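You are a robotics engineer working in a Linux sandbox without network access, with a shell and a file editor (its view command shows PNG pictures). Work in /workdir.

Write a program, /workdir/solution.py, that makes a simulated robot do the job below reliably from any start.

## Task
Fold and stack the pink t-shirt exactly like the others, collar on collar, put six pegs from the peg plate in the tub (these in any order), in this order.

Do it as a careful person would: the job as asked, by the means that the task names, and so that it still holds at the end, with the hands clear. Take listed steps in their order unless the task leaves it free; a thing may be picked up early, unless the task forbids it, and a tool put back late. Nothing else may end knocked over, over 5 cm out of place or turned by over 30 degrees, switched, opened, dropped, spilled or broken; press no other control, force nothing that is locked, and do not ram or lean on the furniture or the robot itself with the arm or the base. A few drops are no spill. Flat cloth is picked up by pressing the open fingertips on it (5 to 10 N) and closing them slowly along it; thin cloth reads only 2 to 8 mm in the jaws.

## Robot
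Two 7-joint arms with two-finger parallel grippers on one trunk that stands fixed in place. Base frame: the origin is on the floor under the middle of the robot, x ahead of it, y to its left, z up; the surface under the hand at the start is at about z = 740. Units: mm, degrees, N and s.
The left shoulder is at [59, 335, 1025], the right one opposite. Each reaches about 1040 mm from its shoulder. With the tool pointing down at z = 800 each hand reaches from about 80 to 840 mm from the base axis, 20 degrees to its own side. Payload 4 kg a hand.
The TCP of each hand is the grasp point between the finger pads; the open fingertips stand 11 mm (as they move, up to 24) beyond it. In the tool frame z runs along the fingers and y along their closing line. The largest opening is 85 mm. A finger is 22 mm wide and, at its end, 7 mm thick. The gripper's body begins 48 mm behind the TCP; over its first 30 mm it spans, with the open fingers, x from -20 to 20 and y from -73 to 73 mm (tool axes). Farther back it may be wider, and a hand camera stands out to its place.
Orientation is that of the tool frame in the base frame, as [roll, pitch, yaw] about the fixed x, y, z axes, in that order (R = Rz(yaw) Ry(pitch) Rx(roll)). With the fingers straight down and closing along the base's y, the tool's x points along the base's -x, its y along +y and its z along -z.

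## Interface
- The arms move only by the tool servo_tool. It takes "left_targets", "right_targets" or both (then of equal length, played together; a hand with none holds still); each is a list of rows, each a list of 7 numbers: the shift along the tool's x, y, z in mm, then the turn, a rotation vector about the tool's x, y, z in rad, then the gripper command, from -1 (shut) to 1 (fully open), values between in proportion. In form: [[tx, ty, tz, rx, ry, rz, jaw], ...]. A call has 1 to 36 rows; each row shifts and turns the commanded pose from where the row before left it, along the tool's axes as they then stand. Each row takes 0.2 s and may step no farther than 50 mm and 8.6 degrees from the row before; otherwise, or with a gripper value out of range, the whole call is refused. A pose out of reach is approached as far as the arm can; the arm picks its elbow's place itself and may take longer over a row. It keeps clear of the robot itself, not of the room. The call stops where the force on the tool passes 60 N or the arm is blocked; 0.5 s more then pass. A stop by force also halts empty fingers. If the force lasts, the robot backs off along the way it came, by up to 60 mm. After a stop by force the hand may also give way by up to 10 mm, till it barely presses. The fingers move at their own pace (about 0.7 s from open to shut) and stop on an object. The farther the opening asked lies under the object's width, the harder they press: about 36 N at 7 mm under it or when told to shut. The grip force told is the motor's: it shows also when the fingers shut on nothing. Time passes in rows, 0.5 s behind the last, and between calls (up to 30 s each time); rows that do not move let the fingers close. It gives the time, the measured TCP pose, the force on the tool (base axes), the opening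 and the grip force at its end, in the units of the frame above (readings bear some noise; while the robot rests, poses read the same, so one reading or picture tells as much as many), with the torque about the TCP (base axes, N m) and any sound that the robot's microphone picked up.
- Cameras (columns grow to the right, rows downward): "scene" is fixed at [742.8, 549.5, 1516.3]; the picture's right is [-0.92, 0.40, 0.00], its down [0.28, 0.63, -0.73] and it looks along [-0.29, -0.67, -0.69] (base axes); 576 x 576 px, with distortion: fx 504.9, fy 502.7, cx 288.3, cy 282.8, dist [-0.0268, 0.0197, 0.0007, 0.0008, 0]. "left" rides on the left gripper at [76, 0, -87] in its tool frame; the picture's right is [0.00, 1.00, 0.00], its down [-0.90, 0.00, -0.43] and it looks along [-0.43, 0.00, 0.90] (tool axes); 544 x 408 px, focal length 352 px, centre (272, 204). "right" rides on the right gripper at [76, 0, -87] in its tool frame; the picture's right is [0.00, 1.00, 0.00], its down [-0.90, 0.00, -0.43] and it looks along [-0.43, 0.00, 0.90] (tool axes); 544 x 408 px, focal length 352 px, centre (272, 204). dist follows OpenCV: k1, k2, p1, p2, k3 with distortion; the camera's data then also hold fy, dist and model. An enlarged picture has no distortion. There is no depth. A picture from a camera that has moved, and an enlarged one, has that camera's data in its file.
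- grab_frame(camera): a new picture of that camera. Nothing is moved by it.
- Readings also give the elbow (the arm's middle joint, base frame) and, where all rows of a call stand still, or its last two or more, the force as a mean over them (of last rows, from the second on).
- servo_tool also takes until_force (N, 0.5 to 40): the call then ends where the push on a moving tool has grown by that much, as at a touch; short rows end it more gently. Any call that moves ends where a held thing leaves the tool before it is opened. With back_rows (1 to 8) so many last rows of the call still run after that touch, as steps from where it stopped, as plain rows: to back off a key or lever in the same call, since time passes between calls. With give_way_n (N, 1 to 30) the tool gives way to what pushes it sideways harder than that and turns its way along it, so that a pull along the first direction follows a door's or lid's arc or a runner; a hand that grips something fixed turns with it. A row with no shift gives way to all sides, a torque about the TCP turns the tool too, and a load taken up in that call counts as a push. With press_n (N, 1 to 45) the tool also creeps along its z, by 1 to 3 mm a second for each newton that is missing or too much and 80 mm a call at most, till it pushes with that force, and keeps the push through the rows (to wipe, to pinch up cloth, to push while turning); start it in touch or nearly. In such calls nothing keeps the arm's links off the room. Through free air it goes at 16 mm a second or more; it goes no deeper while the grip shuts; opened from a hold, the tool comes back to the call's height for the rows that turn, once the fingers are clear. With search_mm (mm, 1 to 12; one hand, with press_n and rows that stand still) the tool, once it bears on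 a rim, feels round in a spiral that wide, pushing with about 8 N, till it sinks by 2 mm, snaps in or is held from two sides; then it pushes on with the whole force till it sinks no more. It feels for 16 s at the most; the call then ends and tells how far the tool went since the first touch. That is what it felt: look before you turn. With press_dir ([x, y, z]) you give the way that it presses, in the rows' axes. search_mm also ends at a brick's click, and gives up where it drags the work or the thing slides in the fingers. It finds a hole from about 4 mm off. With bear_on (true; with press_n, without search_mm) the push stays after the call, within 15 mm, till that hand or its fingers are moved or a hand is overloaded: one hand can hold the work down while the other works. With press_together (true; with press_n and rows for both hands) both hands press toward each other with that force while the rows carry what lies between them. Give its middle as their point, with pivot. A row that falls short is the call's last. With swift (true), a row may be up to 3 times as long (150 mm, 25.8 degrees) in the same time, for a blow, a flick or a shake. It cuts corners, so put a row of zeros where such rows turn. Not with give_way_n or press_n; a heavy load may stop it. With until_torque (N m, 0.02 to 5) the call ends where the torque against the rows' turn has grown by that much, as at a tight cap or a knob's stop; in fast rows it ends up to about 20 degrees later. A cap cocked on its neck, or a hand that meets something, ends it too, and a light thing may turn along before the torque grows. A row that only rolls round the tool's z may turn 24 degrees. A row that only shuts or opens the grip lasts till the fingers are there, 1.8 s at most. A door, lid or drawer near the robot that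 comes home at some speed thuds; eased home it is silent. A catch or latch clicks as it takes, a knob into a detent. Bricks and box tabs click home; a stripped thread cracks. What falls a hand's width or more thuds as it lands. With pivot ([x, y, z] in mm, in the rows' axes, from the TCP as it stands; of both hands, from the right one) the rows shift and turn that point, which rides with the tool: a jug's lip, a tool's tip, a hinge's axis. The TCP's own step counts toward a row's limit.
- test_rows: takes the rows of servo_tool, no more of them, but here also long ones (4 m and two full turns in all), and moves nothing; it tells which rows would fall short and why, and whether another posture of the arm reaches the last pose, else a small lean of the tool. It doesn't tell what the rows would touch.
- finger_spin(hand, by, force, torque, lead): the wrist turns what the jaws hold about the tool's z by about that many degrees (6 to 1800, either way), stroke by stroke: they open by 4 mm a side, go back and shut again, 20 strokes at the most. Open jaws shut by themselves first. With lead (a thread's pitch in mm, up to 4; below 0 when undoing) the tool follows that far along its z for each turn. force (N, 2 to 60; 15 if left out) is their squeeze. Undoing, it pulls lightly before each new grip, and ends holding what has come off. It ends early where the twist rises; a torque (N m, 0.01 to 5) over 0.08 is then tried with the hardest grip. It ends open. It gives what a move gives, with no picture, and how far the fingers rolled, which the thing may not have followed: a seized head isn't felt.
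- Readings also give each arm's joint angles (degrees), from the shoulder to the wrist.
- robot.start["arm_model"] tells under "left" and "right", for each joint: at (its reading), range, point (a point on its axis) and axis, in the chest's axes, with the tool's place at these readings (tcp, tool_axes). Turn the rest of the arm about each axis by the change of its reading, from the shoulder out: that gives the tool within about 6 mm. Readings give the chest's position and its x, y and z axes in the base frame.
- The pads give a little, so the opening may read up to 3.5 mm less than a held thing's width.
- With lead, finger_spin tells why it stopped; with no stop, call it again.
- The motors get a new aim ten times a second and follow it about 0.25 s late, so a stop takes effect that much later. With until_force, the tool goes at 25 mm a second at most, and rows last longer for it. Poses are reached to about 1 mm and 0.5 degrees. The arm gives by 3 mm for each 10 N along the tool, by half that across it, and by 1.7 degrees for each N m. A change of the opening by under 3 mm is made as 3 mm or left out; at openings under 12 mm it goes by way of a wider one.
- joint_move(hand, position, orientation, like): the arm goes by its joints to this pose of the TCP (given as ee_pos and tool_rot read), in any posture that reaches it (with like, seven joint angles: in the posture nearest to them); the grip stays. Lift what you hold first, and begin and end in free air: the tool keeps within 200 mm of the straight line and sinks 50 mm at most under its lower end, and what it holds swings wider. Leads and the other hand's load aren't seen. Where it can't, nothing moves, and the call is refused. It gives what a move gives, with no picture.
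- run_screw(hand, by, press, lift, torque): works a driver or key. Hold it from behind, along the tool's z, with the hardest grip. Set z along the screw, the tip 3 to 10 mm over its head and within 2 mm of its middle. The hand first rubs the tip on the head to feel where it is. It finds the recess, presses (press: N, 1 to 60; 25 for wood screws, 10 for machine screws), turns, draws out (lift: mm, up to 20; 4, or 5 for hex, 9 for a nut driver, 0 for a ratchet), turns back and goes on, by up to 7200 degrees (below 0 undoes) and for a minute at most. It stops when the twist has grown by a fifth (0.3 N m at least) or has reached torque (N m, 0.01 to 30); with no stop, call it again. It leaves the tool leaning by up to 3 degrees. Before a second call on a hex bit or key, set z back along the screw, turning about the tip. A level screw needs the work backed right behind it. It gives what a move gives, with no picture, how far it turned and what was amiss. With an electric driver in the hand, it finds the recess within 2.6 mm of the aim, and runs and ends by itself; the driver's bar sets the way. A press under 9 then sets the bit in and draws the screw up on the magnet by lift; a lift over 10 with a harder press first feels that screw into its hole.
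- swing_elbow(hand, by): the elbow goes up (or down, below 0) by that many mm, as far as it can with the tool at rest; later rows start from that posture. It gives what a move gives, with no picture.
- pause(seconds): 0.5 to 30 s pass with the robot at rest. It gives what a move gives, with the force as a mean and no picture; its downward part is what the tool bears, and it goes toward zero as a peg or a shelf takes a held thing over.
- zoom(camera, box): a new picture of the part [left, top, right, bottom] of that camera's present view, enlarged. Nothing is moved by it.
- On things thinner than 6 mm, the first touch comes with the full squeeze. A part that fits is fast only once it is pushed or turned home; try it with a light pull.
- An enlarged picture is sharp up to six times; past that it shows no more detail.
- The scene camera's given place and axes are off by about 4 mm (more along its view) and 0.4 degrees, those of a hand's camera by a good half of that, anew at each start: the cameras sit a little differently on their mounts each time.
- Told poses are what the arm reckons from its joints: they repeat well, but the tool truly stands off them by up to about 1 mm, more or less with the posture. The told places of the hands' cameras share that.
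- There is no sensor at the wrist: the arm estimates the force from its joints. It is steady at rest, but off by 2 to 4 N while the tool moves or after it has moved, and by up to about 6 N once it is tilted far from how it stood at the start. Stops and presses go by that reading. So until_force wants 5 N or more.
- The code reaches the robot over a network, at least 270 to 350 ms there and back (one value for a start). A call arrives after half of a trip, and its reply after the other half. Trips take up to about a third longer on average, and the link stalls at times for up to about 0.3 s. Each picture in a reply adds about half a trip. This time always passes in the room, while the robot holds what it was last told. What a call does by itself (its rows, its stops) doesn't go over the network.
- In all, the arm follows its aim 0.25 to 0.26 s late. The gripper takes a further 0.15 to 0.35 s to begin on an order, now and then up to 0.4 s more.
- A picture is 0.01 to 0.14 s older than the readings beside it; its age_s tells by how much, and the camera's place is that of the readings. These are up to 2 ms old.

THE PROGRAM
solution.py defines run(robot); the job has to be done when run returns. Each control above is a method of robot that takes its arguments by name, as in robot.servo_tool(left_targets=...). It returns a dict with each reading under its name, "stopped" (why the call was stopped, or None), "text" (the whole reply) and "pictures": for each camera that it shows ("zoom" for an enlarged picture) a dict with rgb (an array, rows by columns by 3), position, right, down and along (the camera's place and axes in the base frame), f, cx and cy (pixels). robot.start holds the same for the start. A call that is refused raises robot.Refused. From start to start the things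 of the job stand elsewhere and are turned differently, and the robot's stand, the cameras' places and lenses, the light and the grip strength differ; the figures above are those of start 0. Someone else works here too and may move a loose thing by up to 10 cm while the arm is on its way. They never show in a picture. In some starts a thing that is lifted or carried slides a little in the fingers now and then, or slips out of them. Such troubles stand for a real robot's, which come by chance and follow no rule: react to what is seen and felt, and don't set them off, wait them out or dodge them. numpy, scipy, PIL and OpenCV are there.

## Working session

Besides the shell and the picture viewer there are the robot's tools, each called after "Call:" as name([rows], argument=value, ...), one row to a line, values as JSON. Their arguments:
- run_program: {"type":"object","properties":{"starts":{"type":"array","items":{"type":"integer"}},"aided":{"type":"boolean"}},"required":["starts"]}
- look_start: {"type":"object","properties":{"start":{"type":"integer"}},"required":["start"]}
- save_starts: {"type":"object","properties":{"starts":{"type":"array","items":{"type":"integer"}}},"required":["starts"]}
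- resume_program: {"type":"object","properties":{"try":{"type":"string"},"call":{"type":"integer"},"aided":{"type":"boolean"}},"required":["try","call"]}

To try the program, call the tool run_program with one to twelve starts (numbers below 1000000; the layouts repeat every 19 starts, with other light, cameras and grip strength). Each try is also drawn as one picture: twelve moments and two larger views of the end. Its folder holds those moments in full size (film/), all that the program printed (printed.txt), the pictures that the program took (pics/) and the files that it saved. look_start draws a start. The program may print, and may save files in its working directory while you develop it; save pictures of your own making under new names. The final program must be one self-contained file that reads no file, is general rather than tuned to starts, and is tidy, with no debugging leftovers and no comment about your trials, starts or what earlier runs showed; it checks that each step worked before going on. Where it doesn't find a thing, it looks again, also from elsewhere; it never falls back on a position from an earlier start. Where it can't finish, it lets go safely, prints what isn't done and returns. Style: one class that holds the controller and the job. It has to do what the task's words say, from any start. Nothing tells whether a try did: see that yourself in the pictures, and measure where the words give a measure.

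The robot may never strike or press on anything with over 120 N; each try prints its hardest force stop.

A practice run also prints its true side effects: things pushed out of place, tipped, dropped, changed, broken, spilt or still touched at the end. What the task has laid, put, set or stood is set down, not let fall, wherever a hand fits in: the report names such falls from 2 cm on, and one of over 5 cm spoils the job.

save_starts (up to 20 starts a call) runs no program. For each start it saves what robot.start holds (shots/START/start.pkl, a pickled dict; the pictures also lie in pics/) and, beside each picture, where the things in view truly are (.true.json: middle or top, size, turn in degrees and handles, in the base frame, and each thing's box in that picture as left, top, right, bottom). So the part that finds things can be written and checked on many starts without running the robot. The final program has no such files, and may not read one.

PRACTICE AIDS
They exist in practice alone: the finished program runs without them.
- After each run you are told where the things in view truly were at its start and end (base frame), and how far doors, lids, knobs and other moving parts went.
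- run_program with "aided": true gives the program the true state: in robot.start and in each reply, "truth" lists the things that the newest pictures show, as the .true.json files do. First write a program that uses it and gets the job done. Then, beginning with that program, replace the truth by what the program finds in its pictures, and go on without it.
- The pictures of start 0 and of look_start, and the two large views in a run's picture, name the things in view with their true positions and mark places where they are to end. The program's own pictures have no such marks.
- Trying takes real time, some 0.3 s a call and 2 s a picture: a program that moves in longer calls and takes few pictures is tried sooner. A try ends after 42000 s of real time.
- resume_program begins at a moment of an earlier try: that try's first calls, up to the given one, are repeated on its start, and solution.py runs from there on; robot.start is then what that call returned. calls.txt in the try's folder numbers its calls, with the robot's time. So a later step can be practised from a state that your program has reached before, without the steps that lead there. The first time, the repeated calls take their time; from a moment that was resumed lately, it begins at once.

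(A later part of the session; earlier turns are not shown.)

```bash
cd /workdir && cat src/d_job.py
```

```text
    # ------------------------------------------------------------ the lie of the table

    def survey(self):
        """Finds the pile and the free stretch of table where the shirt can be spread."""
        for hand, y in (("left", 400), ("right", -200)):
            self.swing(hand, self.pose(hand, (494, y, 1290), 0, 85, (37, 0)))
        for hand in HANDS:
            self.chart(self.picture(hand))
        self.see_pile()
        self.chart(self.views.pop())
        self.plan_spread()
        for opening in (0, 85):
            self.chart(self.view_patch(opening))
        self.plan_spread()

    def see_pile(self):
        guess, turned = self.pile, 0 if self.pile is None else self.pile[2]
        for _ in range(4):
            if guess is None:
                guess = self.search(lambda picture: find_pile(picture)[0], "the pile")
            point = np.r_[guess[:2], PILE_TOP]
            self.views.append(self.view(self.best_hand(point), point, 440))
            found, whole = find_pile(self.views[-1])
            if found is not None:
                found[2] = turned + wrap(found[2] - turned)
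            tray = find_tray(self.views[-1], found) if whole and norm(found[:2] - guess[:2]) < 50 else None
            if tray is not None:
                self.pile, self.tray = found, tray
                return
            if found is None:
                self.views.clear()
            guess = found
        raise Mishap("the pile was not found")

    def plan_spread(self):
        """Chooses the frame for the flat shirt: collar away, clear of other things and in reach of both hands."""
        inside = np.stack(np.meshgrid([-100, -35, 35, 100], np.arange(60, 400, 65)), -1).reshape(-1, 2)
        model = np.minimum(np.vstack([SHIRT[::2], inside]), [999, SHIRT_LENGTH - 10])
        necks = self.cells[::2, ::2][self.room[::2, ::2] > 0]
        options = []
        for turn in range(-16, 17, 4):
            spread = necks[:, None] + place(np.array([0, 0, 180 + turn]), model)
            cost = (np.maximum(25 - self.lookup(self.room, spread), 0) ** 2).mean(1) + 0.3 * abs(turn)
            cost += 0.05 * np.maximum(60 - self.lookup(self.room, spread[:, np.abs(model[:, 0]) > 150]).min(1), 0)
            for hand in HANDS:
                far = necks + place(np.array([0, 0, 180 + turn]), (SIDE[hand] * 142, 0))
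                cost += 0.25 * np.maximum(norm(far - SHOULDER[hand][:2]) - 930, 0)
            options.append((cost.min(), np.r_[necks[np.argmin(cost)], 180 + turn]))
        self.plan = min(options, key=lambda option: option[0])[1]
        self.folder = self.best_hand(*(self.spot(u, v) for u in (-150, 150) for v in (100, 400)))

    def spot(self, u, v, height=0):
        return np.r_[place(self.plan, (u, v)), TABLE + height]

    def view_patch(self, opening=85):
        return self.view(self.folder, self.spot(0, 190), 680, opening)

    def see_shirt(self):
        self.ring = self.search(lambda picture: find_pink(picture, TABLE + 6), "the pink shirt", [self.view_patch()])

    # ------------------------------------------------------------ handling cloth

    def touch_poses(self, hand, spot, inward, turn, opening, level, slack):
        """The best poses whose fingertips stand on a spot and close along the bearing `inward`, and their costs.

        The spot moves inward and the closing line turns as far as reach, nearby things and a later `turn` demand."""
        insets, offs, tilts = [0, 6, 12, 20, 30, 42], np.arange(-slack, slack + 1, 10), np.r_[-32:25:8, 30:55:6]
        inset, off, side, tilt = (a.ravel() for a in np.meshgrid(insets, offs, [-90, 90], tilts))
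        out = outward(hand, spot)
        az = out + wrap(inward + off + side - out)
        points = np.c_[spot + inset[:, None] * unit(inward), np.full(len(az), level)]
        edges = np.c_[-9 * np.clip(tilt / 16, -1, 1), 0 * az, np.full(len(az), finger_length(opening))]
        poses = poses_at(points, az, tilt[:, None] * unit(az), opening, edges)
        sections = ((11, opening / 2 + 8, finger_length(opening)), (14, opening / 2 + 30, -22), (20, opening / 8 + 63, -48))
        bulk = [(x * deep, y * wide, z) for x in (-1, 1) for y in (-1, 0, 1) for deep, wide, z in sections]
        bulk = carried(poses, bulk + [(x, y, -80) for x in (-38, 60, 100) for y in (-30, 30)])
        scrape = (np.maximum(10 - self.lookup(self.tip_room, bulk), 0) * (bulk[..., 2] < TABLE + 25)
                  + np.maximum(self.margin - self.lookup(self.hand_room, bulk), 0) * (bulk[..., 2] < TUB_RIM + 8)).max(1)
        twist = np.maximum(np.abs(az - out), np.abs(az + turn - out))
        cost = (10 * strain(hand, poses) + 6 * scrape + inset + 0.8 * np.abs(off) + 0.5 * np.abs(tilt)
                + 0.1 * twist + 10 * np.maximum(twist - 145, 0))
        best = np.argsort(cost)[:250]
        return poses[best], cost[best]

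    def pinch(self, grips, opening=40, bias=1.0, level=TABLE, slack=30):
        """Pinches up cloth; a grip is (spot, bearing into the cloth, turn to follow).

        With a bias of 1 the inner finger stays where it is, so the cloth beyond it is not dragged."""
        poses, costs = zip(*(self.touch_poses(hand, *grip, opening, level, slack) for hand, grip in grips.items()))
        total = costs[0] if len(grips) == 1 else costs[0][:, None] + costs[1] + 5 * np.maximum(28 - gaps(*poses), 0)
        best = np.unravel_index(np.argmin(total), total.shape)
        touch = {hand: options[index] for hand, options, index in zip(grips, poses, best)}
        self.log("touch", {hand: pose[3:6] for hand, pose in touch.items()}, total.min())
        self.move({hand: [self.raised(hand, pose, 170), shifted(pose, (0, 0, 85))] for hand, pose in touch.items()})
        above = (0, 0, 30 if level > TABLE else 22)
        if not self.move({hand: shifted(pose, above) for hand, pose in touch.items()}, until_force=20):
            self.move({hand: shifted(pose, (0, 0, 120)) for hand, pose in touch.items()})
            self.margin += 10
            raise Miss("something stands in the hand's way")
        routes = {}
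        for hand, pose in touch.items():
            _, across, fingers = tool_axes(pose).T
            across = across * np.sign(across[:2] @ unit(grips[hand][1]))
            pressed = shifted(pose, (0, 0, -3))
            routes[hand] = [(pressed, 10), pressed]
            for gap in [*np.arange(opening - 14, 0, -14), 0, 0, 0]:
                rise = fingers * (finger_length(opening) - finger_length(gap))
                routes[hand].append(shifted(pressed, rise + across * bias * (opening - max(gap, 4)) / 2, gap))
        self.move(routes)
        self.confirm_grip(grips)

    def confirm_grip(self, hands):
        for _ in range(3):
            if max(self.now[hand + "_opening"] for hand in hands) > 11:
                self.now = self.robot.pause(seconds=0.7)
        if min(self.now[hand + "_opening"] for hand in hands) < EMPTY:
            self.let_go({hand: np.zeros(2) for hand in hands})
            raise Miss("the fingers caught nothing")

    def let_go(self, ways, opening=40, stroke=(6, 14)):
        """Opens the hands and draws them off, each its own way, first by a stroke (out, up) over the cloth.

        They yield as they open, so that the finger on the cloth's side pushes no pleat into it."""
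        routes = {}
        for hand, way in ways.items():
            way = np.r_[way, 0]
            start = shifted(self.aim[hand], way * 0.4 * (opening - 4), opening)
            end = shifted(start, way * stroke[0] + (0, 0, stroke[1]))
            routes[hand] = [start, start, (end, 14), self.raised(hand, shifted(end, way * 6), 50)]
        with suppress(Mishap):
            self.move(routes, resumes=2)

    def release(self):
        """After a mishap: lowers whatever the hands still hold till it rests, and lets go."""
        down = {hand: self.pose(hand, np.r_[self.tip(hand)[:2], TABLE + 15], lean=aim[4:6]) for hand, aim in self.aim.items()
                if aim[6] < 15 and self.now[hand + "_opening"] > EMPTY and self.tip(hand)[2] > TABLE + 40}
        if down:
            with suppress(Mishap):
                self.move(down, until_force=8)
        self.let_go({hand: np.zeros(2) for hand in HANDS}, opening=30)

    def arc(self, hand, target, turn, lean, rise, count=7):
        """Waypoints that carry held cloth over to a target, as a page is turned."""
        start, aim, route = self.tip(hand), self.aim[hand], []
        for part in np.arange(1, count + 1) / count:
            way = 0.35 * (1 - np.cos(np.pi * part)) + 0.3 * part
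            point = start + (target - start) * way + (0, 0, rise * norm(target - start) * np.sin(np.pi * part))
            route.append(self.pose(hand, point, aim[3] + turn * way, 0, (1 - way) * aim[4:6] + way * lean))
        return route

    def lay_with_both(self, turns, way, spans, shift=(0, 0)):
        """Lifts what both hands hold, spreads it as far as it gives, and lays it down toward the robot."""
        ahead = -unit(self.plan[2])
        azimuths = {hand: self.aim[hand][3] + turns[hand] for hand in HANDS}

        def poses(span, v, height, lean):
            points = {hand: self.spot(SIDE[hand] * span / 2 + shift[0], v + shift[1], height) for hand in HANDS}
            return {hand: self.pose(hand, points[hand], azimuths[hand], 0, lean * ahead) for hand in HANDS}

        def apart():
            return norm(self.tip("left") - self.tip("right"))

        def pull():
            return np.subtract(self.now["right_contact_force"], self.now["left_contact_force"])[:2] @ unit(self.plan[2] - 90) / 2

        widest = spans[0]
        lifted = poses(min(apart(), widest), *way[0])
        self.move({hand: [shifted(self.aim[hand], (0, 0, 60)), lifted[hand]] for hand in HANDS})
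        if not self.move(poses(widest, *way[0]), 10, until_force=8) or pull() > 3:
            widest = apart() - 2 * pull()
        self.log("spread", widest, self.now["left_contact_force"], self.now["right_contact_force"])
        stations = [poses(min(span, widest), *point) for span, point in zip(spans, way)]
        self.move({hand: [station[hand] for station in stations] for hand in HANDS}, 45)
        self.let_go({hand: unit(heading(self.plan, (SIDE[hand], 1))) for hand in HANDS})

    # ------------------------------------------------------------ spreading the shirt

    def draw_out_heap(self):
        """Takes the heap by its crown and trails it over the table, which leaves the sleeves at its tail."""
        def find_heap(picture):
            ring = find_pink(picture, TABLE + 25)
            return None if ring is None else middle(ring)

        centre = self.search(find_heap, "the pink shirt")
        hand = self.best_hand(np.r_[centre, TABLE + 65], self.spot(0, 40, 50))
        for _ in range(3):
            seen = find_heap(self.view(hand, np.r_[centre, TABLE + 25], 450))
            if seen is None:
                raise Miss("the pink shirt is not where it was")
            centre, off = seen, norm(seen - centre)
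            if off < 40:
                break
        az = 21
        crown = self.pose(hand, np.r_[centre + 14 * unit(az), HEAP_TOP - 46], az, 85, 35 * unit(az))
        approach = [shifted(crown, (-50, -15, 120)), shifted(crown, (-30, -10, 50))]
        self.move({hand: [*approach, (crown, 30), shifted(crown, opening=0)]})
        self.confirm_grip([hand])
        lifted = self.pose(hand, np.r_[centre - (45, 0), TABLE + 370], lean=crown[4:6])
        self.move({hand: [shifted(self.aim[hand], (-15, 0, 60)), lifted]})
        reach = [norm(self.spot(0, 250) - SHOULDER[each]) for each in HANDS]
        u = np.clip(0.1 * (reach[0] - reach[1]), -45, 45)
        self.move({hand: self.pose(hand, self.spot(u, 315, 340), self.plan[2] - 270)})
        self.move({hand: [self.pose(hand, self.spot(u, v, height)) for v, height in ((315, 246), (175, 136), (35, 46))]})
        self.let_go({hand: np.zeros(2)}, opening=70)

    def corners(self, across, down):
        """For each hand, the outline's corner that lies farthest to its side and along v in this proportion."""
        return {hand: corner(self.ring, unit(heading(self.plan, (SIDE[hand] * across, down)))) for hand in HANDS}

    def spread_by_sleeves(self, down):
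        """Hangs the shirt from its sleeves and lays it with the hem at the far end, but in easy reach of both hands."""
        grips = {hand: (tip + 16 * inward, bearing(inward), 0) for hand, (tip, inward) in self.corners(1, down).items()}
        self.pinch(grips, bias=0.5, slack=70)
        short = [np.clip(norm(self.spot(SIDE[hand] * 140, 90)[:2] - SHOULDER[hand][:2]) - 865, 0, 45) for hand in HANDS]
        shift = (0.7 * (short[0] - short[1]), max(short))
        self.lay_with_both(dict.fromkeys(HANDS, 0), SLEEVE_LAY, [400, 400, 400, 400, 340, 290], shift)

    def turn_over_by_hem(self):
        turns = {hand: -90 * SIDE[hand] for hand in HANDS}
        self.pinch({hand: (tip + 16 * inward, heading(self.plan, (-SIDE[hand], 1)), turns[hand])
                    for hand, (tip, inward) in self.corners(0.6, -1).items()}, bias=0.5)
        self.lay_with_both(turns, HEM_LAY, [SHIRT_WIDTH - 40] * len(HEM_LAY))

    def flatten(self):
        """Lays the shirt out again and again till it lies flat on its front, collar at the far end."""
        self.retry(self.draw_out_heap, self.views.clear)
        down = 0.55
        self.see_shirt()
        for worst in (11, 14, 18, 24):
            self.retry(lambda: self.spread_by_sleeves(down), self.see_shirt)
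            self.see_shirt()
            self.retry(self.turn_over_by_hem, self.see_shirt)
            self.see_shirt()
            self.frame, misfit = fit_shirt(self.ring)
            body, collar = np.abs(SHIRT[:, 0]) < SHIRT_WIDTH / 2 + 1, SHIRT[:, 1] < 20
            self.log("fit", self.frame - self.plan, misfit.mean(), misfit[body].mean(), misfit[collar].mean())
            nearer, askew = local(self.plan, self.frame[:2])[1], abs(wrap(self.frame[2] - self.plan[2]))
            if max(misfit[body].mean(), misfit[collar].mean(), 0.45 * nearer) < worst and askew < 20:
                return
            down = -0.2
        raise Mishap("the shirt would not lie flat")

    # ------------------------------------------------------------ folding

    def track(self, still):
        """Looks again and moves the shirt's frame with the part of the outline that should be unchanged."""
        before = local(self.frame, self.ring[::6])
        self.see_shirt()
        frame, _ = register(before[still(*before.T)], self.ring, self.frame)
        self.log("track", frame - self.frame)
        self.frame = frame

    def edge(self, side, v):
        """How far out the outline lies on one side at a level v."""
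        outline = local(self.frame, self.ring)
        level = np.abs(outline[:, 1] - v) < 15
        return (side * outline[level, 0]).max() if level.any() else 0.0

    def side_corner(self, side, down, among):
        return corner(self.ring, unit(heading(self.frame, (side, down))), among(local(self.frame, self.ring)[:, 1]))
< truncated lines 261-286 >
... v in range(60, 260, 25)) > crease + 45:
            raise Miss("a sleeve did not stay folded")

    def fold_sides(self):
        """Folds each side in, the hem first. The second crease makes up half of what the first is off."""
        crease = CREASE
        for side, climb in ((1, 0), (-1, 8)):
            reach = 0.3 * SLEEVE_REACH + 0.7 * max(self.edge(side, v) for v in range(60, 200, 25)) + climb
            self.retry(lambda: self.fold_hem_corner(side, crease), self.see_shirt)
            self.retry(lambda: self.fold_sleeve(side, crease, reach), self.see_shirt)
            if max(self.edge(side, v) for v in (370, 400, 420)) > crease + 25:
                self.retry(lambda: self.fold_hem_corner(side, crease), self.see_shirt)
            crease += np.clip(0.5 * (crease + 2 - np.mean([self.edge(side, v) for v in (80, 150, 220)])), -8, 8)

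    def pinch_end(self, frame, turns, **options):
        """Takes the end of the shirt that a frame's v points to by its two corners. Gives the places held."""
        outline = local(frame, self.ring)
        end = outline[outline[:, 1] > outline[:, 1].max() - 45, 0]
        leftward, grips = np.sign(unit(frame[2] - 90)[1]), {}
        for hand in HANDS:
            u = (end.max() + end.min()) / 2 + leftward * SIDE[hand] * max(np.ptp(end) / 2 - 24, 57)
            v = outline[np.abs(outline[:, 0] - np.clip(u, end.min(), end.max())) < 12, 1].max()
            grips[hand] = (place(frame, (u, v - 16)), frame[2] + 180, turns[hand])
        self.pinch(grips, slack=10, **options)
        return np.array([local(frame, self.tip(hand)[:2]) for hand in HANDS])

    def fold_in_half(self):
        """Brings the hem up to the collar with both hands, or as near to it as each can reach."""
        up = -unit(self.frame[2])
        held = self.pinch_end(self.frame, dict.fromkeys(HANDS, 0), bias=0.5)
        centre = np.mean([self.edge(1, v) - self.edge(-1, v) for v in (70, 100, 130)]) / 2
        routes = {}
        for hand, (u, v) in zip(HANDS, held - (held[:, 0].mean() - centre, 0)):
            stop, lean = HEM_STOP + np.clip(SHIRT_LENGTH - 28 - v, -10, 30), self.aim[hand][4:6] + 25 * up
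            for short in range(0, 50, 7):
                end = np.r_[place(self.frame, (u, stop + short)), TABLE + 24]
                if norm(self.pose(hand, end, lean=lean)[4:6]) < 72:
                    break
            self.log("half", hand, u, v, stop, short)
            routes[hand] = self.arc(hand, end, 0, lean, 0.36, 8)
        self.move(routes, 35)
        self.let_go(dict.fromkeys(HANDS, up), 34, (13, 2))

    def see_packet(self):
        """The frame of the folded shirt (its middle, with v toward the fold) and its width and length."""
        self.see_shirt()
        centre, _, _, along = box(self.ring)
        packet = np.r_[centre, self.frame[2] + wrap(along - self.frame[2], 90)]
        size = np.ptp(local(packet, self.ring), axis=0)
        self.log("packet", packet, size, "in frame", local(self.frame, self.ring).min(0), local(self.frame, self.ring).max(0))
        if not (np.abs(size - (PILE_WIDTH + 8, PILE_LENGTH + 4)) < 38).all():
            raise Mishap("the folded shirt has not the size of the others")
        return packet, size

    # ------------------------------------------------------------ stacking

    def plan_tray(self, packet, size):
        """The tray's way to where both hands can lay the shirt on it: it slides, turns on the spot and slides on."""
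        home = self.tray
        overhang = (self.cells[..., 0] > max(self.front - 110, 150)) & (self.cells[..., 0] < self.front + 20)
        free = self.table | overhang | (np.abs(local(home, self.cells)) < TRAY_HALF + 22).all(-1)
        room = clearance(ndimage.binary_closing(free, iterations=4) & (np.abs(local(packet, self.cells)) > size / 2).any(-1))
        spots = self.cells[::3, ::3][room[::3, ::3] > 90]
        spots = spots[local(packet, spots)[:, 0] < 120]
        parts = np.linspace(0, 1, 11)[1:, None, None]

        def crowding(frames):
            rims = place(frames[..., None, :], TRAY[::5])
            gap, jut = self.lookup(room, rims).min(-1), self.front - rims[..., 0].min(-1)
            return 4 * np.maximum(20 - gap, 0) + 0.7 * np.maximum(jut - 25, 0)

        def stretch(frames, hand, u):
            wrists = place(frames, (u, TRAY_HALF[1] + 60))
            reach, to_wall = norm(wrists - SHOULDER[hand][:2]), wrists[..., 1] - self.wall
            return np.maximum(285 - reach, 0) + 0.4 * np.maximum(reach - 700, 0) + 3 * np.maximum(90 - to_wall, 0)

        options = []
        for yaw in (-190, -180, -170, -160):
            ends = np.c_[spots, np.full(len(spots), yaw)]
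            cost = crowding(ends) + 0.02 * norm(spots - home[:2]) + 0.4 * abs(yaw + 175)
            for hand, (v, most) in product(HANDS, ((148, 970), (-92, 920))):
                tips = place(ends, (SIDE[hand] * 66, v))
                reach = norm(tips - SHOULDER[hand][:2])
                cost += sum(weight * np.maximum(reach - most - over, 0) for over, weight in ((-120, 0.15), (0, 1), (25, 10)))
                cost += 0.5 * np.maximum(240 - tips[:, 0], 0)
            for hand, u in product(HANDS, (-78, 78)):
                whole = [0, 0, 360 * (hand == "left")]
                total = cost + stretch(ends, hand, u)
                way = [home, np.c_[spots, np.full(len(spots), home[2])], ends + whole, ends[np.argmin(total)] + whole]
                legs = [(a + parts * (b - a), norm((b - a)[:, :2])) for a, b in zip(way, way[1:])]
                detour = sum((crowding(frames) + stretch(frames, hand, u)).max(0) + 0.02 * length for frames, length in legs)
                best = np.argmin(detour)
                options.append((total.min() + detour[best], [way[1][best], way[2][best], way[3]]))
        self.log("tray plans", sorted(option[0] for option in options)[:3])
        return min(options, key=lambda option: option[0])[1]

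    @staticmethod
    def rim_poses(trays, grip, gap, inside):
        """Poses astride the rim at the tray's collar end, the inner finger so far inside it."""
        u, twist, *lean = grip
        height = max(0.5 - (gap + 7) * np.sin(np.radians(lean[1])), 3) + max(11 * np.sin(np.radians(abs(lean[0]))), 1.5)
        points = np.c_[place(trays, (u, TRAY_HALF[1] - inside)), np.full(len(trays), TABLE + height)]
        inner = (0, -np.sin(np.radians(twist)) * gap / 2, finger_length(gap))
        return poses_at(points, trays[:, 2] + twist, place(trays * [0, 0, 1], lean), gap, [inner])

    def tray_grip(self, way):
        """The tray's frames along a way, and the hand and the grip that take it along with the least effort."""
        trays = [self.tray]
        for goal in way:
            change = goal - trays[-1]
            trays.extend(np.linspace(trays[-1], goal, 2 + int(max(norm(change[:2]) / 40, abs(change[2]) / 7)))[1:])
        trays = np.array(trays)

        def effort(hand, *grip):
            poses = self.rim_poses(trays, grip, 4, 4)
            twist = np.abs(poses[:, 3] - [outward(hand, pose) for pose in poses]).max()
            wall = np.maximum(self.wall + 75 - (poses[:, 1] - WRIST_TO_TCP * tool_axes(poses)[:, 1, 2]), 0)
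            u, _, sideways, inward = grip
            over_pile = max(inward - 4 + np.sign(u) * sideways / 3, 0) if inward > 4 else 0
            return (3 * (strain(hand, poses) + wall).max() + 0.5 * abs(sideways) + 2 * (inward + 12) + 20 * over_pile
                    + 0.1 * twist + 5 * max(twist - 135, 0))

        grips = product(HANDS, (-78, 78), (-270, -90, 90, 270), range(-48, 49, 12), (-12, -4, 4, 8, 12))
        cost, hand, *grip = min((effort(*grip), *grip) for grip in grips)
        return cost, trays, hand, grip

    def move_tray(self, way, look):
        """Takes the tray through the frames of `way`: in one grip if a hand can, else in a new one for each leg."""
        for leg in [way] if self.tray_grip(way)[0] < 70 else [[goal] for goal in way]:
            for near in (8, 22, 30, 40):
                misses = [norm((goal - self.tray) * (1, 1, 2)) for goal in leg]
                if misses[-1] < near:
                    break
                try:
                    self.slide_tray(leg[np.argmin(misses):])
                except Mishap:
                    self.release()
                look()
            else:
                raise Mishap("the tray would not move")

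    def slide_tray(self, way):
        """Takes the tray by its rim and slides it through the frames of `way`."""
        _, trays, hand, grip = self.tray_grip(way)
        self.log("tray", trays[0], *way, "grip", hand, grip)
        astride, held = self.rim_poses(trays[:1], grip, 26, 12)[0], self.rim_poses(trays, grip, 4, 4)
        held[:, 6] = 0
        self.alone(hand, self.raised(hand, astride, 160), astride)
        self.move({hand: [self.raised(hand, astride, 75), shifted(astride, (0, 0, 20))]})
        if not self.move({hand: astride}, 8, until_force=10) and self.aim[hand][2] > astride[2] + 3:
            self.move({hand: self.raised(hand, astride, 120)})
            raise Miss("the fingers did not get round the tray's rim")
        self.move({hand: [(astride + held[0]) / 2, held[0], held[0], held[0]]})
        self.confirm_grip([hand])
        self.follow_tray(trays[-1])
        self.move({hand: list(held[1:])}, 25)
        astride = self.rim_poses(trays[-1:], grip, 20, 8)[0]
        self.move({hand: [astride, astride, (shifted(astride, (0, 0, 25)), 15), self.raised(hand, astride, 110)]})

    def follow_tray(self, tray):
        self.pile = np.r_[place(tray, local(self.tray, self.pile[:2])), self.pile[2] + tray[2] - self.tray[2]]
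        self.tray = tray

    def transfer(self, packet, size):
        """Lifts the folded shirt by its fold and draws it over the collar end of the pile, which turns it face up."""
        turn = wrap(self.pile[2] - packet[2])
        twists = {hand: turn - outward(hand, self.pile) + outward(hand, packet) for hand in HANDS}
        self.tip_room = np.minimum(self.tip_room, (np.abs(local(self.tray, self.cells)) - TRAY_HALF).max(-1) + 6)
        held = self.pinch_end(packet, twists, opening=46, bias=0)
        outline, line = local(packet, self.ring), held[:, 1].mean()
        shoulders = outline[outline[:, 1] < 0, 0]
        offsets = dict(zip(HANDS, held - ((shoulders.min() + shoulders.max()) / 4, line)))
        pinched = dict(self.aim)
        start = np.r_[place(packet, (0, line)), packet[2]]
        end = np.r_[place(self.pile, (0, FOLD_GAIN + size[1] / 2 - line - (PILE_LENGTH + size[1]) / 4)), packet[2] + turn]
        self.log("transfer", held, "turn", turn)

        def holding(hand, frame, z, trail):
            """The pose at a station: the frame between the hands, its height, and how far the fingers trail.

            The hand that grips nearer to the fold stands higher while the shirt hangs, and farther on once it lies."""
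            u, nearer = offsets[hand]
            ahead, above = nearer * unit(90 - 90 * trail / STACK_LAY[-1][2])
            lean = place(frame * [0, 0, 1], local(start * [0, 0, 1], pinched[hand][4:6]) + (0, trail))
            az = pinched[hand][3] + frame[2] - start[2]
            pose = self.pose(hand, np.r_[place(frame, (u, -ahead)), z + above], az, 0, lean, shun=[90 * SIDE[hand]])
            return shifted(pose, (0, 0, 11 * abs(tool_axes(pose)[2, 0])))

        def carry(stations):
            return {hand: [holding(hand, *station) for station in stations] for hand in HANDS}

        def along(frame, v):
            return np.r_[place(frame, (0, v)), frame[2]]

        lift = [(along(start, -25), TABLE + 80, 0), (along(start, -90), TABLE + 230, 0)]
        across = np.linspace(along(start, -60), along(end, STACK_LAY[0][0]), 7)
        self.move(carry(lift + [(frame, PILE_TOP + 245, 0) for frame in across]), 40)
        self.move(carry([(along(end, v), PILE_TOP + height, trail) for v, height, trail in STACK_LAY]), 30)
        self.log("laid", {hand: self.aim[hand][3:6] for hand in HANDS})
        self.leave_stack()

    def leave_stack(self):
        self.let_go({hand: unit(heading(self.pile, (0.3 * SIDE[hand], -1))) for hand in HANDS}, 24, (8, 22))

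    def draw_onto_pile(self):
        """If the shirt came to lie short of the pile's far edge, draws it there by its fold."""
        far = self.pile + (0, 0, 180)
        if self.ring is None or not 20 < PILE_LENGTH / 2 - local(far, self.ring)[:, 1].max() < 120:
            return
        held = self.pinch_end(far, dict.fromkeys(HANDS, 0), opening=46, bias=0, level=PILE_TOP)
        self.log("draw", held)
        routes = {}
        for hand, u in zip(HANDS, held[:, 0] - held[:, 0].mean()):
            end = np.r_[place(far, (u, PILE_LENGTH / 2 - 16 - FOLD_GAIN)), PILE_TOP + 20]
            routes[hand] = self.arc(hand, end, 0, self.aim[hand][4:6] + 25 * unit(self.pile[2]), 0.4, 4)
        self.move(routes, 20)
        self.leave_stack()
        self.see_stack()

    def see_stack(self):
        """Looks at the tray once the pink shirt should be on it."""
        for distance in (440, 620):
            point = np.r_[self.pile[:2], PILE_TOP]
            picture = self.view(self.best_hand(point), point, distance)
            self.ring = find_pink(picture, PILE_TOP + 18)
            for centre in [self.tray[:2]] + ([] if self.ring is None else [middle(self.ring)]):
                tray = find_tray(picture, np.r_[centre, self.tray[2]])
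                if tray is not None:
                    self.log("tray moved", tray - self.tray)
                    return self.follow_tray(tray)

    def check_stack(self):
        if self.ring is None:
            raise Mishap("the shirt is not on the pile")
        outline = local(self.pile, self.ring)
        beyond = np.array([-outline.min(0), outline.max(0)]) - (PILE_WIDTH / 2, PILE_LENGTH / 2)
        self.log("stacked", self.pile, beyond, "fill", area(self.ring) / np.prod(box(self.ring)[1:3]))
        if np.abs(beyond).max() > 25:
            raise Mishap("the shirt does not lie square on the pile")

    def stack(self):
        """The pile stands out of one hand's reach and faces away, so its tray is fetched and put back afterwards."""
        self.see_pile()
        home, way = self.tray, self.plan_tray(*self.see_packet())
        try:
            self.move_tray(way, self.see_pile)
            self.retry(lambda: self.transfer(*self.see_packet()), self.see_pile)
            self.see_stack()
            self.retry(self.draw_onto_pile, self.see_stack)
        except Mishap:
            self.release()
            self.see_stack()
            raise
        finally:
            self.move_tray([way[1], way[0], home] if abs(self.tray[2] - home[2]) > 30 else [home], self.see_stack)
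        self.check_stack()

    def do_shirt(self):
        self.survey()
        self.flatten()
        self.fold_sides()
        self.retry(self.fold_in_half, self.see_shirt)
        self.stack()
```

```bash
cd /workdir && cat src/b_see.py src/e_pegs.py; cat strip.py mk.py
```

```text
# ---------------------------------------------------------------- pictures

def ground(picture, pixels, z):
    """Where the rays through these pixels (column, row) meet the level z."""
    flat = (np.asarray(pixels, float) + 0.5 - [picture["cx"], picture["cy"]]) / picture["f"]
    rays = flat[:, :1] * picture["right"] + flat[:, 1:] * picture["down"] + picture["along"]
    eye = np.asarray(picture["position"], float)
    return eye[:2] + rays[:, :2] * ((z - eye[2]) / np.minimum(rays[:, 2], -0.05))[:, None]


def sample(picture, layer, points, z):
    """The values of a per-pixel layer at a grid of places (x, y) on the level z; 0 outside the picture."""
    rays = np.dstack([points, np.full(points.shape[:2], z)]) - picture["position"]
    scale = picture["f"] / np.maximum(rays @ picture["along"], 1e-3)
    columns = np.clip(rays @ picture["right"] * scale + picture["cx"] - 0.5, -9, 9999).astype(np.float32)
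    rows = np.clip(rays @ picture["down"] * scale + picture["cy"] - 0.5, -9, 9999).astype(np.float32)
    return cv2.remap(layer.astype(np.float32), columns, rows, cv2.INTER_LINEAR)


def colours(picture):
    """Masks of the colours that matter, with the camera's cast judged from the blue table."""
    rgb = cv2.GaussianBlur(picture["rgb"].astype(np.float32), (0, 0), 0.7)
    red, green, blue = np.moveaxis(np.log(rgb + 4), -1, 0)
    warm, purple = red - blue, red + blue - 2 * green
    if (warm < -0.25).mean() > 0.05:
        purple = purple - np.clip(np.median(purple[warm < -0.25]), -0.12, 0.06)
    lit = rgb.max(-1) > 45
    masks = {
        "table": (warm < -0.15) & (np.abs(purple) < 0.085),
        "pink": (purple > 0.28) & (red - green < 0.95) & (red - green > 0.16) & (blue - green > -0.12),
        "cyan": (warm < -0.06) & (purple < -0.075) & lit,
        "brown": (warm > 0.3) & (purple < 0.28),
        "yellow": (warm > 0.2) & (purple < -0.05 - 0.3 * warm) & lit,
        "white": (warm > -0.13) & (warm < 0.33) & (np.abs(purple) < 0.13) & (rgb.max(-1) > 70),
    }
    return {name: mask if name == "yellow" else ndimage.binary_opening(mask) for name, mask in masks.items()}


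def outlines(picture, mask, z):
    """The blobs of a mask as (outline on the level z, whether it is wholly in the picture), largest first."""
    found = []
    for pixels in cv2.findContours(mask.astype(np.uint8), cv2.RETR_EXTERNAL, cv2.CHAIN_APPROX_NONE)[0]:
        if cv2.contourArea(pixels) >= 40:
            pixels = pixels[:, 0]
            whole = pixels.min() > 2 and (pixels.max(0) < np.array(mask.shape[::-1]) - 3).all()
            smooth = ndimage.gaussian_filter1d(pixels.astype(float), 1.2, axis=0, mode="wrap")
            found.append((resample(ground(picture, smooth, z), 1.0), bool(whole)))
    return sorted(found, key=lambda blob: -area(blob[0]))


def find_pink(picture, z):
    """The pink shirt's outline on the level z, or None."""
    blobs = outlines(picture, colours(picture)["pink"], z)
    return blobs[0][0] if blobs and area(blobs[0][0]) > 6000 else None


def find_pile(picture):
    """The frame of the top shirt (its middle, with v toward the collar), and whether all of it is in view."""
    cyan = colours(picture)["cyan"]
    for ring, whole in outlines(picture, cyan, PILE_TOP - 5):
        centre, width, length, along = box(ring)
        if area(ring) < 9000 or length > 1.25 * PILE_LENGTH:
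            continue
        grid = np.stack(np.meshgrid(np.arange(-60, 61, 2.0), np.arange(25, 96, 2.0)), -1)
        shade = cv2.GaussianBlur(np.log(picture["rgb"][..., 1] + 4.0), (0, 0), 1.0)
        creases = []
        for end in (grid, -grid):
            points = place(np.r_[centre, along], end)
            inside = ndimage.binary_erosion(sample(picture, cyan, points, PILE_TOP) > 0.5, iterations=6, border_value=1)
            lines = np.abs(ndimage.gaussian_laplace(sample(picture, shade, points, PILE_TOP), 2.0))
            creases.append((lines * inside).sum() / (inside.sum() + 1))
        frame = np.r_[centre, wrap(along + (180 if creases[1] > creases[0] else 0))]
        return frame, whole and area(ring) > 0.75 * PILE_WIDTH * PILE_LENGTH
    return None, False


def find_tray(picture, guess):
    """The frame of the tray under a shirt that has the frame `guess`. Its collar end shows best."""
    masks = colours(picture)
    laden = ndimage.binary_closing(masks["brown"] | masks["cyan"] | masks["yellow"] | masks["pink"], iterations=2)
    for (ring, _), turn in product(outlines(picture, laden, TABLE + 10), (0, -25, 25)):
        if cv2.pointPolygonTest(ring.astype(np.float32), tuple(guess[:2]), False) > 0:
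            frame, misfit = register(TRAY[TRAY[:, 1] > 0], ring, register(TRAY, ring, guess + (0, 0, turn))[0])
            if np.median(misfit) < 3:
                return frame
    return None


def find_tub(picture):
    """The middle of the tub's rim: a circle that is white just inside and not just outside."""
    steps = np.arange(-600, 601, 2.0)
    grid = np.stack(np.meshgrid(steps, steps, indexing="ij"), -1) + np.asarray(picture["position"][:2])
    white = sample(picture, colours(picture)["white"], grid, TUB_RIM)
    radii = 2 * np.hypot(*np.mgrid[-36:37, -36:37]) - TUB_RADIUS
    inner, outer = (radii > -7) & (radii < 0), (radii > 1) & (radii < 8)
    score = cv2.filter2D(white, -1, (inner / inner.sum() - outer / outer.sum()).astype(np.float32))
    best = np.unravel_index(np.argmax(score), score.shape)
    if score[best] < 0.53:
        return None
    return grid[(score > 0.9 * score[best]) & (norm(grid - grid[best]) < 12)].mean(0)


def find_pegs(picture):
    """Yellow things of a peg's size that stand out from what is round them, each as a frame with v along it."""
    _, green, blue = np.moveaxis(picture["rgb"] + 4.0, -1, 0)
    level, pegs = PEG_FOOT + 0.6 * PEG_HEIGHT, []
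    for ring, whole in outlines(picture, colours(picture)["yellow"], level):
        hull = resample(cv2.convexHull(ring.astype(np.float32))[:, 0].astype(float), 1.0)
        if not whole or len(hull) < 130:
            continue
        moments = cv2.moments(hull.astype(np.float32))
        frame = np.r_[middle(hull), bearing((moments["mu20"] - moments["mu02"], 2 * moments["mu11"])) / 2]
        shape = local(frame, hull)
        width, length = np.ptp(shape, axis=0)
        inside, around = (sample(picture, green - blue / 2, place(frame, shape * scale)[None], level)
                          for scale in (0.6, (1 + 10 / width, 1.2)))
        vivid = np.percentile(sample(picture, green / blue, ring[None], level), 75) > 1.5
        if 62 < length < 92 and 11 < width < 38 and vivid and np.percentile(around, 60) < 0.66 * np.percentile(inside, 75):
            pegs.append(np.r_[place(frame, (0, shape[:, 1].min() + length / 2)), frame[2]])
    return pegs


    # ------------------------------------------------------------ pegs

    def see_tub(self):
        for _ in range(3):
            point = np.r_[self.search(find_tub, "the tub"), TUB_RIM]
            guess = find_tub(self.view(self.best_hand(point), point, 520))
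            if guess is not None:
                return guess
            self.views.clear()
        raise Mishap("the tub was not found")

    def loose_pegs(self, picture, tub):
        return [peg for peg in find_pegs(picture) if TUB_RADIUS + 8 < norm(peg[:2] - tub) < 520]

    def peg_pose(self, hand, peg, height, opening):
        out = outward(hand, peg)
        az = out + wrap(peg[2] - out, 180)
        return self.pose(hand, np.r_[peg[:2], PEG_FOOT + height], az, opening, shun=(az - 90, az + 90))

    def check_peg(self, hand):
        if self.now[hand + "_opening"] < PEG_HELD:
            raise Miss("the peg is not in the fingers")

    def take_peg(self, hand, peg, tub):
        """Hovers over the peg till it lies still under the fingers, then grips it across its middle."""
        for _ in range(4):
            hover = self.peg_pose(hand, peg, 125, 31)
            self.move({hand: [shifted(self.aim[hand], (0, 0, max(0, hover[2] - self.aim[hand][2]))), hover]})
            seen = self.loose_pegs(self.picture(hand), tub)
            if not seen:
                raise Miss("a peg is not where it was")
            nearest = min(seen, key=lambda other: norm(other[:2] - peg[:2]))
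            peg, off = nearest, norm(nearest[:2] - peg[:2])
            if off < 14:
                break
        grip = self.peg_pose(hand, peg, 4, 31)
        self.log("peg", peg, off)
        self.move({hand: shifted(grip, (0, 0, 26))})
        if not self.move({hand: grip}, 12, until_force=10) and self.tip(hand)[2] > PEG_FOOT + 10:
            self.move({hand: shifted(grip, (0, 0, 120))})
            raise Miss("the fingers landed on something beside a peg")
        self.move({hand: shifted(self.aim[hand], opening=PEG_GRIP)})
        self.move({hand: shifted(self.aim[hand], (0, 0, 125))}, 35)
        self.check_peg(hand)
        return peg

    def put_peg(self, hand, peg, tub, count):
        """Lowers the held peg into the tub, where pegs lie in crossed layers of two. Gives the tub's place."""
        layer, side = divmod(min(count, PEGS - 1), 2)
        width, tilt = self.now[hand + "_opening"], self.aim[hand][4:6] @ unit(self.aim[hand][3])
        az = outward(hand, tub) + (35 if layer % 2 else -35)
        height = 80
        for _ in range(6):
            self.move({hand: self.pose(hand, np.r_[tub, TUB_RIM + height], az, lean=tilt * unit(az))})
            self.check_peg(hand)
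            seen = find_tub(self.picture(hand))
            if seen is not None and height == 80 and norm(seen - tub) < 20:
                break
            tub, height = (tub, min(height + 150, 380)) if seen is None else (seen, 80)
        else:
            self.move({hand: self.peg_pose(hand, peg, 125, PEG_GRIP)})
            raise Mishap("the tub was not found")
        tub = seen
        spot = tub + (20 * side - 10) * unit(az + 90)
        height = max(TUB_FLOOR + layer * PEG_HEIGHT + 5, TUB_RIM - 58)
        down = self.pose(hand, np.r_[spot, height], az, lean=tilt * unit(az))
        self.log("tub", tub, "layer", layer)
        self.move({hand: [shifted(down, (0, 0, TUB_RIM + 20 - height)), shifted(down, (0, 0, 28))]}, 35)
        self.move({hand: down}, 10, until_force=6)
        opened = shifted(self.aim[hand], opening=width + 7)
        self.move({hand: [opened, opened, (shifted(opened, (0, 0, 25)), 12), shifted(opened, (0, 0, 130))]})
        return tub

    def see_pegs(self, row, tub):
        """The hand for the pegs at a place, and the pegs that it sees there, in the order of their row."""
        hand = self.best_hand(np.r_[row, PEG_FOOT], np.r_[tub, TUB_FLOOR])
        pegs = self.loose_pegs(self.view(hand, np.r_[row, PEG_FOOT], 520), tub)
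        self.log("pegs", len(pegs), hand)
        return hand, sorted(pegs, key=lambda peg: peg[:2] @ unit(pegs[0][2] + 90))

    def do_pegs(self):
        """Goes on till six pegs are put in and none is seen lying outside the tub."""
        tub, row, count = self.see_tub(), None, 0
        for _ in range(PEGS + 4):
            if row is None:
                row = self.search(lambda picture: self.loose_pegs(picture, tub) or None, f"peg number {count + 1}")[0][:2]
            hand, pegs = self.see_pegs(row, tub)
            pegs = [peg for peg in pegs if count < PEGS or norm(peg[:2] - row) < 200]
            if not pegs and count >= PEGS:
                return
            row = np.mean(pegs, 0)[:2] if pegs else None
            self.views.clear()
            with suppress(Miss):
                for peg in pegs:
                    tub = self.put_peg(hand, self.take_peg(hand, peg, tub), tub, count)
                    count += 1
        raise Mishap("some still lie outside the tub")

    # ------------------------------------------------------------ the job

    def run(self):
        for name, step in (("folding and stacking the pink shirt", self.do_shirt), ("putting the pegs in the tub", self.do_pegs)):
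            try:
                step()
            except Exception as mishap:
                self.release()
                print(f"Not done: {name} ({mishap})")


def run(robot):
    Job(robot).run()
"""job.py without its log lines -> final.py"""
import re
lines=[l for l in open('job.py').read().split('\n') if not re.match(r'\s*self\.log\(',l)]
s='\n'.join(lines).replace('except Miss as miss:\n            raise Mishap("some','XX')
open('final.py','w').write(s)
compile(s,'final.py','exec')
"""mk.py 'lambda start: {...}' : job.py + inlined logger -> self-contained solution.py"""
import sys,os
os.system('sh build.sh')
s=open('job.py').read(); s=s[:s.index('def run(robot):')]
s+='''
import os,time,pickle,traceback,sys
class Spy:
    def __init__(s,robot,d): s.r=robot; s.d=d; s.Refused=robot.Refused; s.start=robot.start
    def __getattr__(s,n):
        def call(**k):
            try: r=getattr(s.r,n)(**k)
            except s.Refused as e: s.d.log('REFUSED',n,str(e)[:200]); raise
            s.d.after(n,k,r); return r
        return call
def stage():
    f=sys._getframe(); names=[]
    while f:
        if f.f_code.co_qualname.startswith('Job.'): names.append(f.f_code.co_name)
        f=f.f_back
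    return [n for n in names[::-1] if n not in('run','do_shirt','move','picture','view_patch','view','retry','<lambda>','flatten','fold_sides','<listcomp>','<dictcomp>')]
'''
d=open('devjob.py').read(); d=d[d.index('class Dev(Job):'):d.index('    def peek(s')]
d=d.replace("s.start=int(re.search(r'start(\\d+)',os.getcwd()).group(1))","s.start=int((re.search(r'start(\\d+)',os.getcwd()) or [0,0])[1])")
s+=d+'''    def peek(s,X,half=170):
        p=s.raw.start['pictures']['scene']; e=np.array(X,float)-p['position']; c=np.array([e@p['right'],e@p['down']])/(e@p['along'])*p['f']+[p['cx'],p['cy']]; r=half*p['f']/norm(e)
        c=np.clip(c,r,575-r); s.robot.zoom(camera='scene',box=[int(v) for v in (c[0]-r,c[1]-r,c[0]+r,c[1]+r)])
def run(robot):
    d=Dev(robot); K=(%s)(d.start); globals().update(K); print(K,file=d.f)
    try:
        d.run()
        if d.pile is not None: d.peek(np.r_[d.pile[:2],PILE_TOP],200)
    except Exception: print(traceback.format_exc(),file=d.f,flush=True); print('EXC')
'''%(sys.argv[1] if sys.argv[1:] else 'lambda s:{}')
open('solution.py','w').write(s); compile(s,'s','exec')
```

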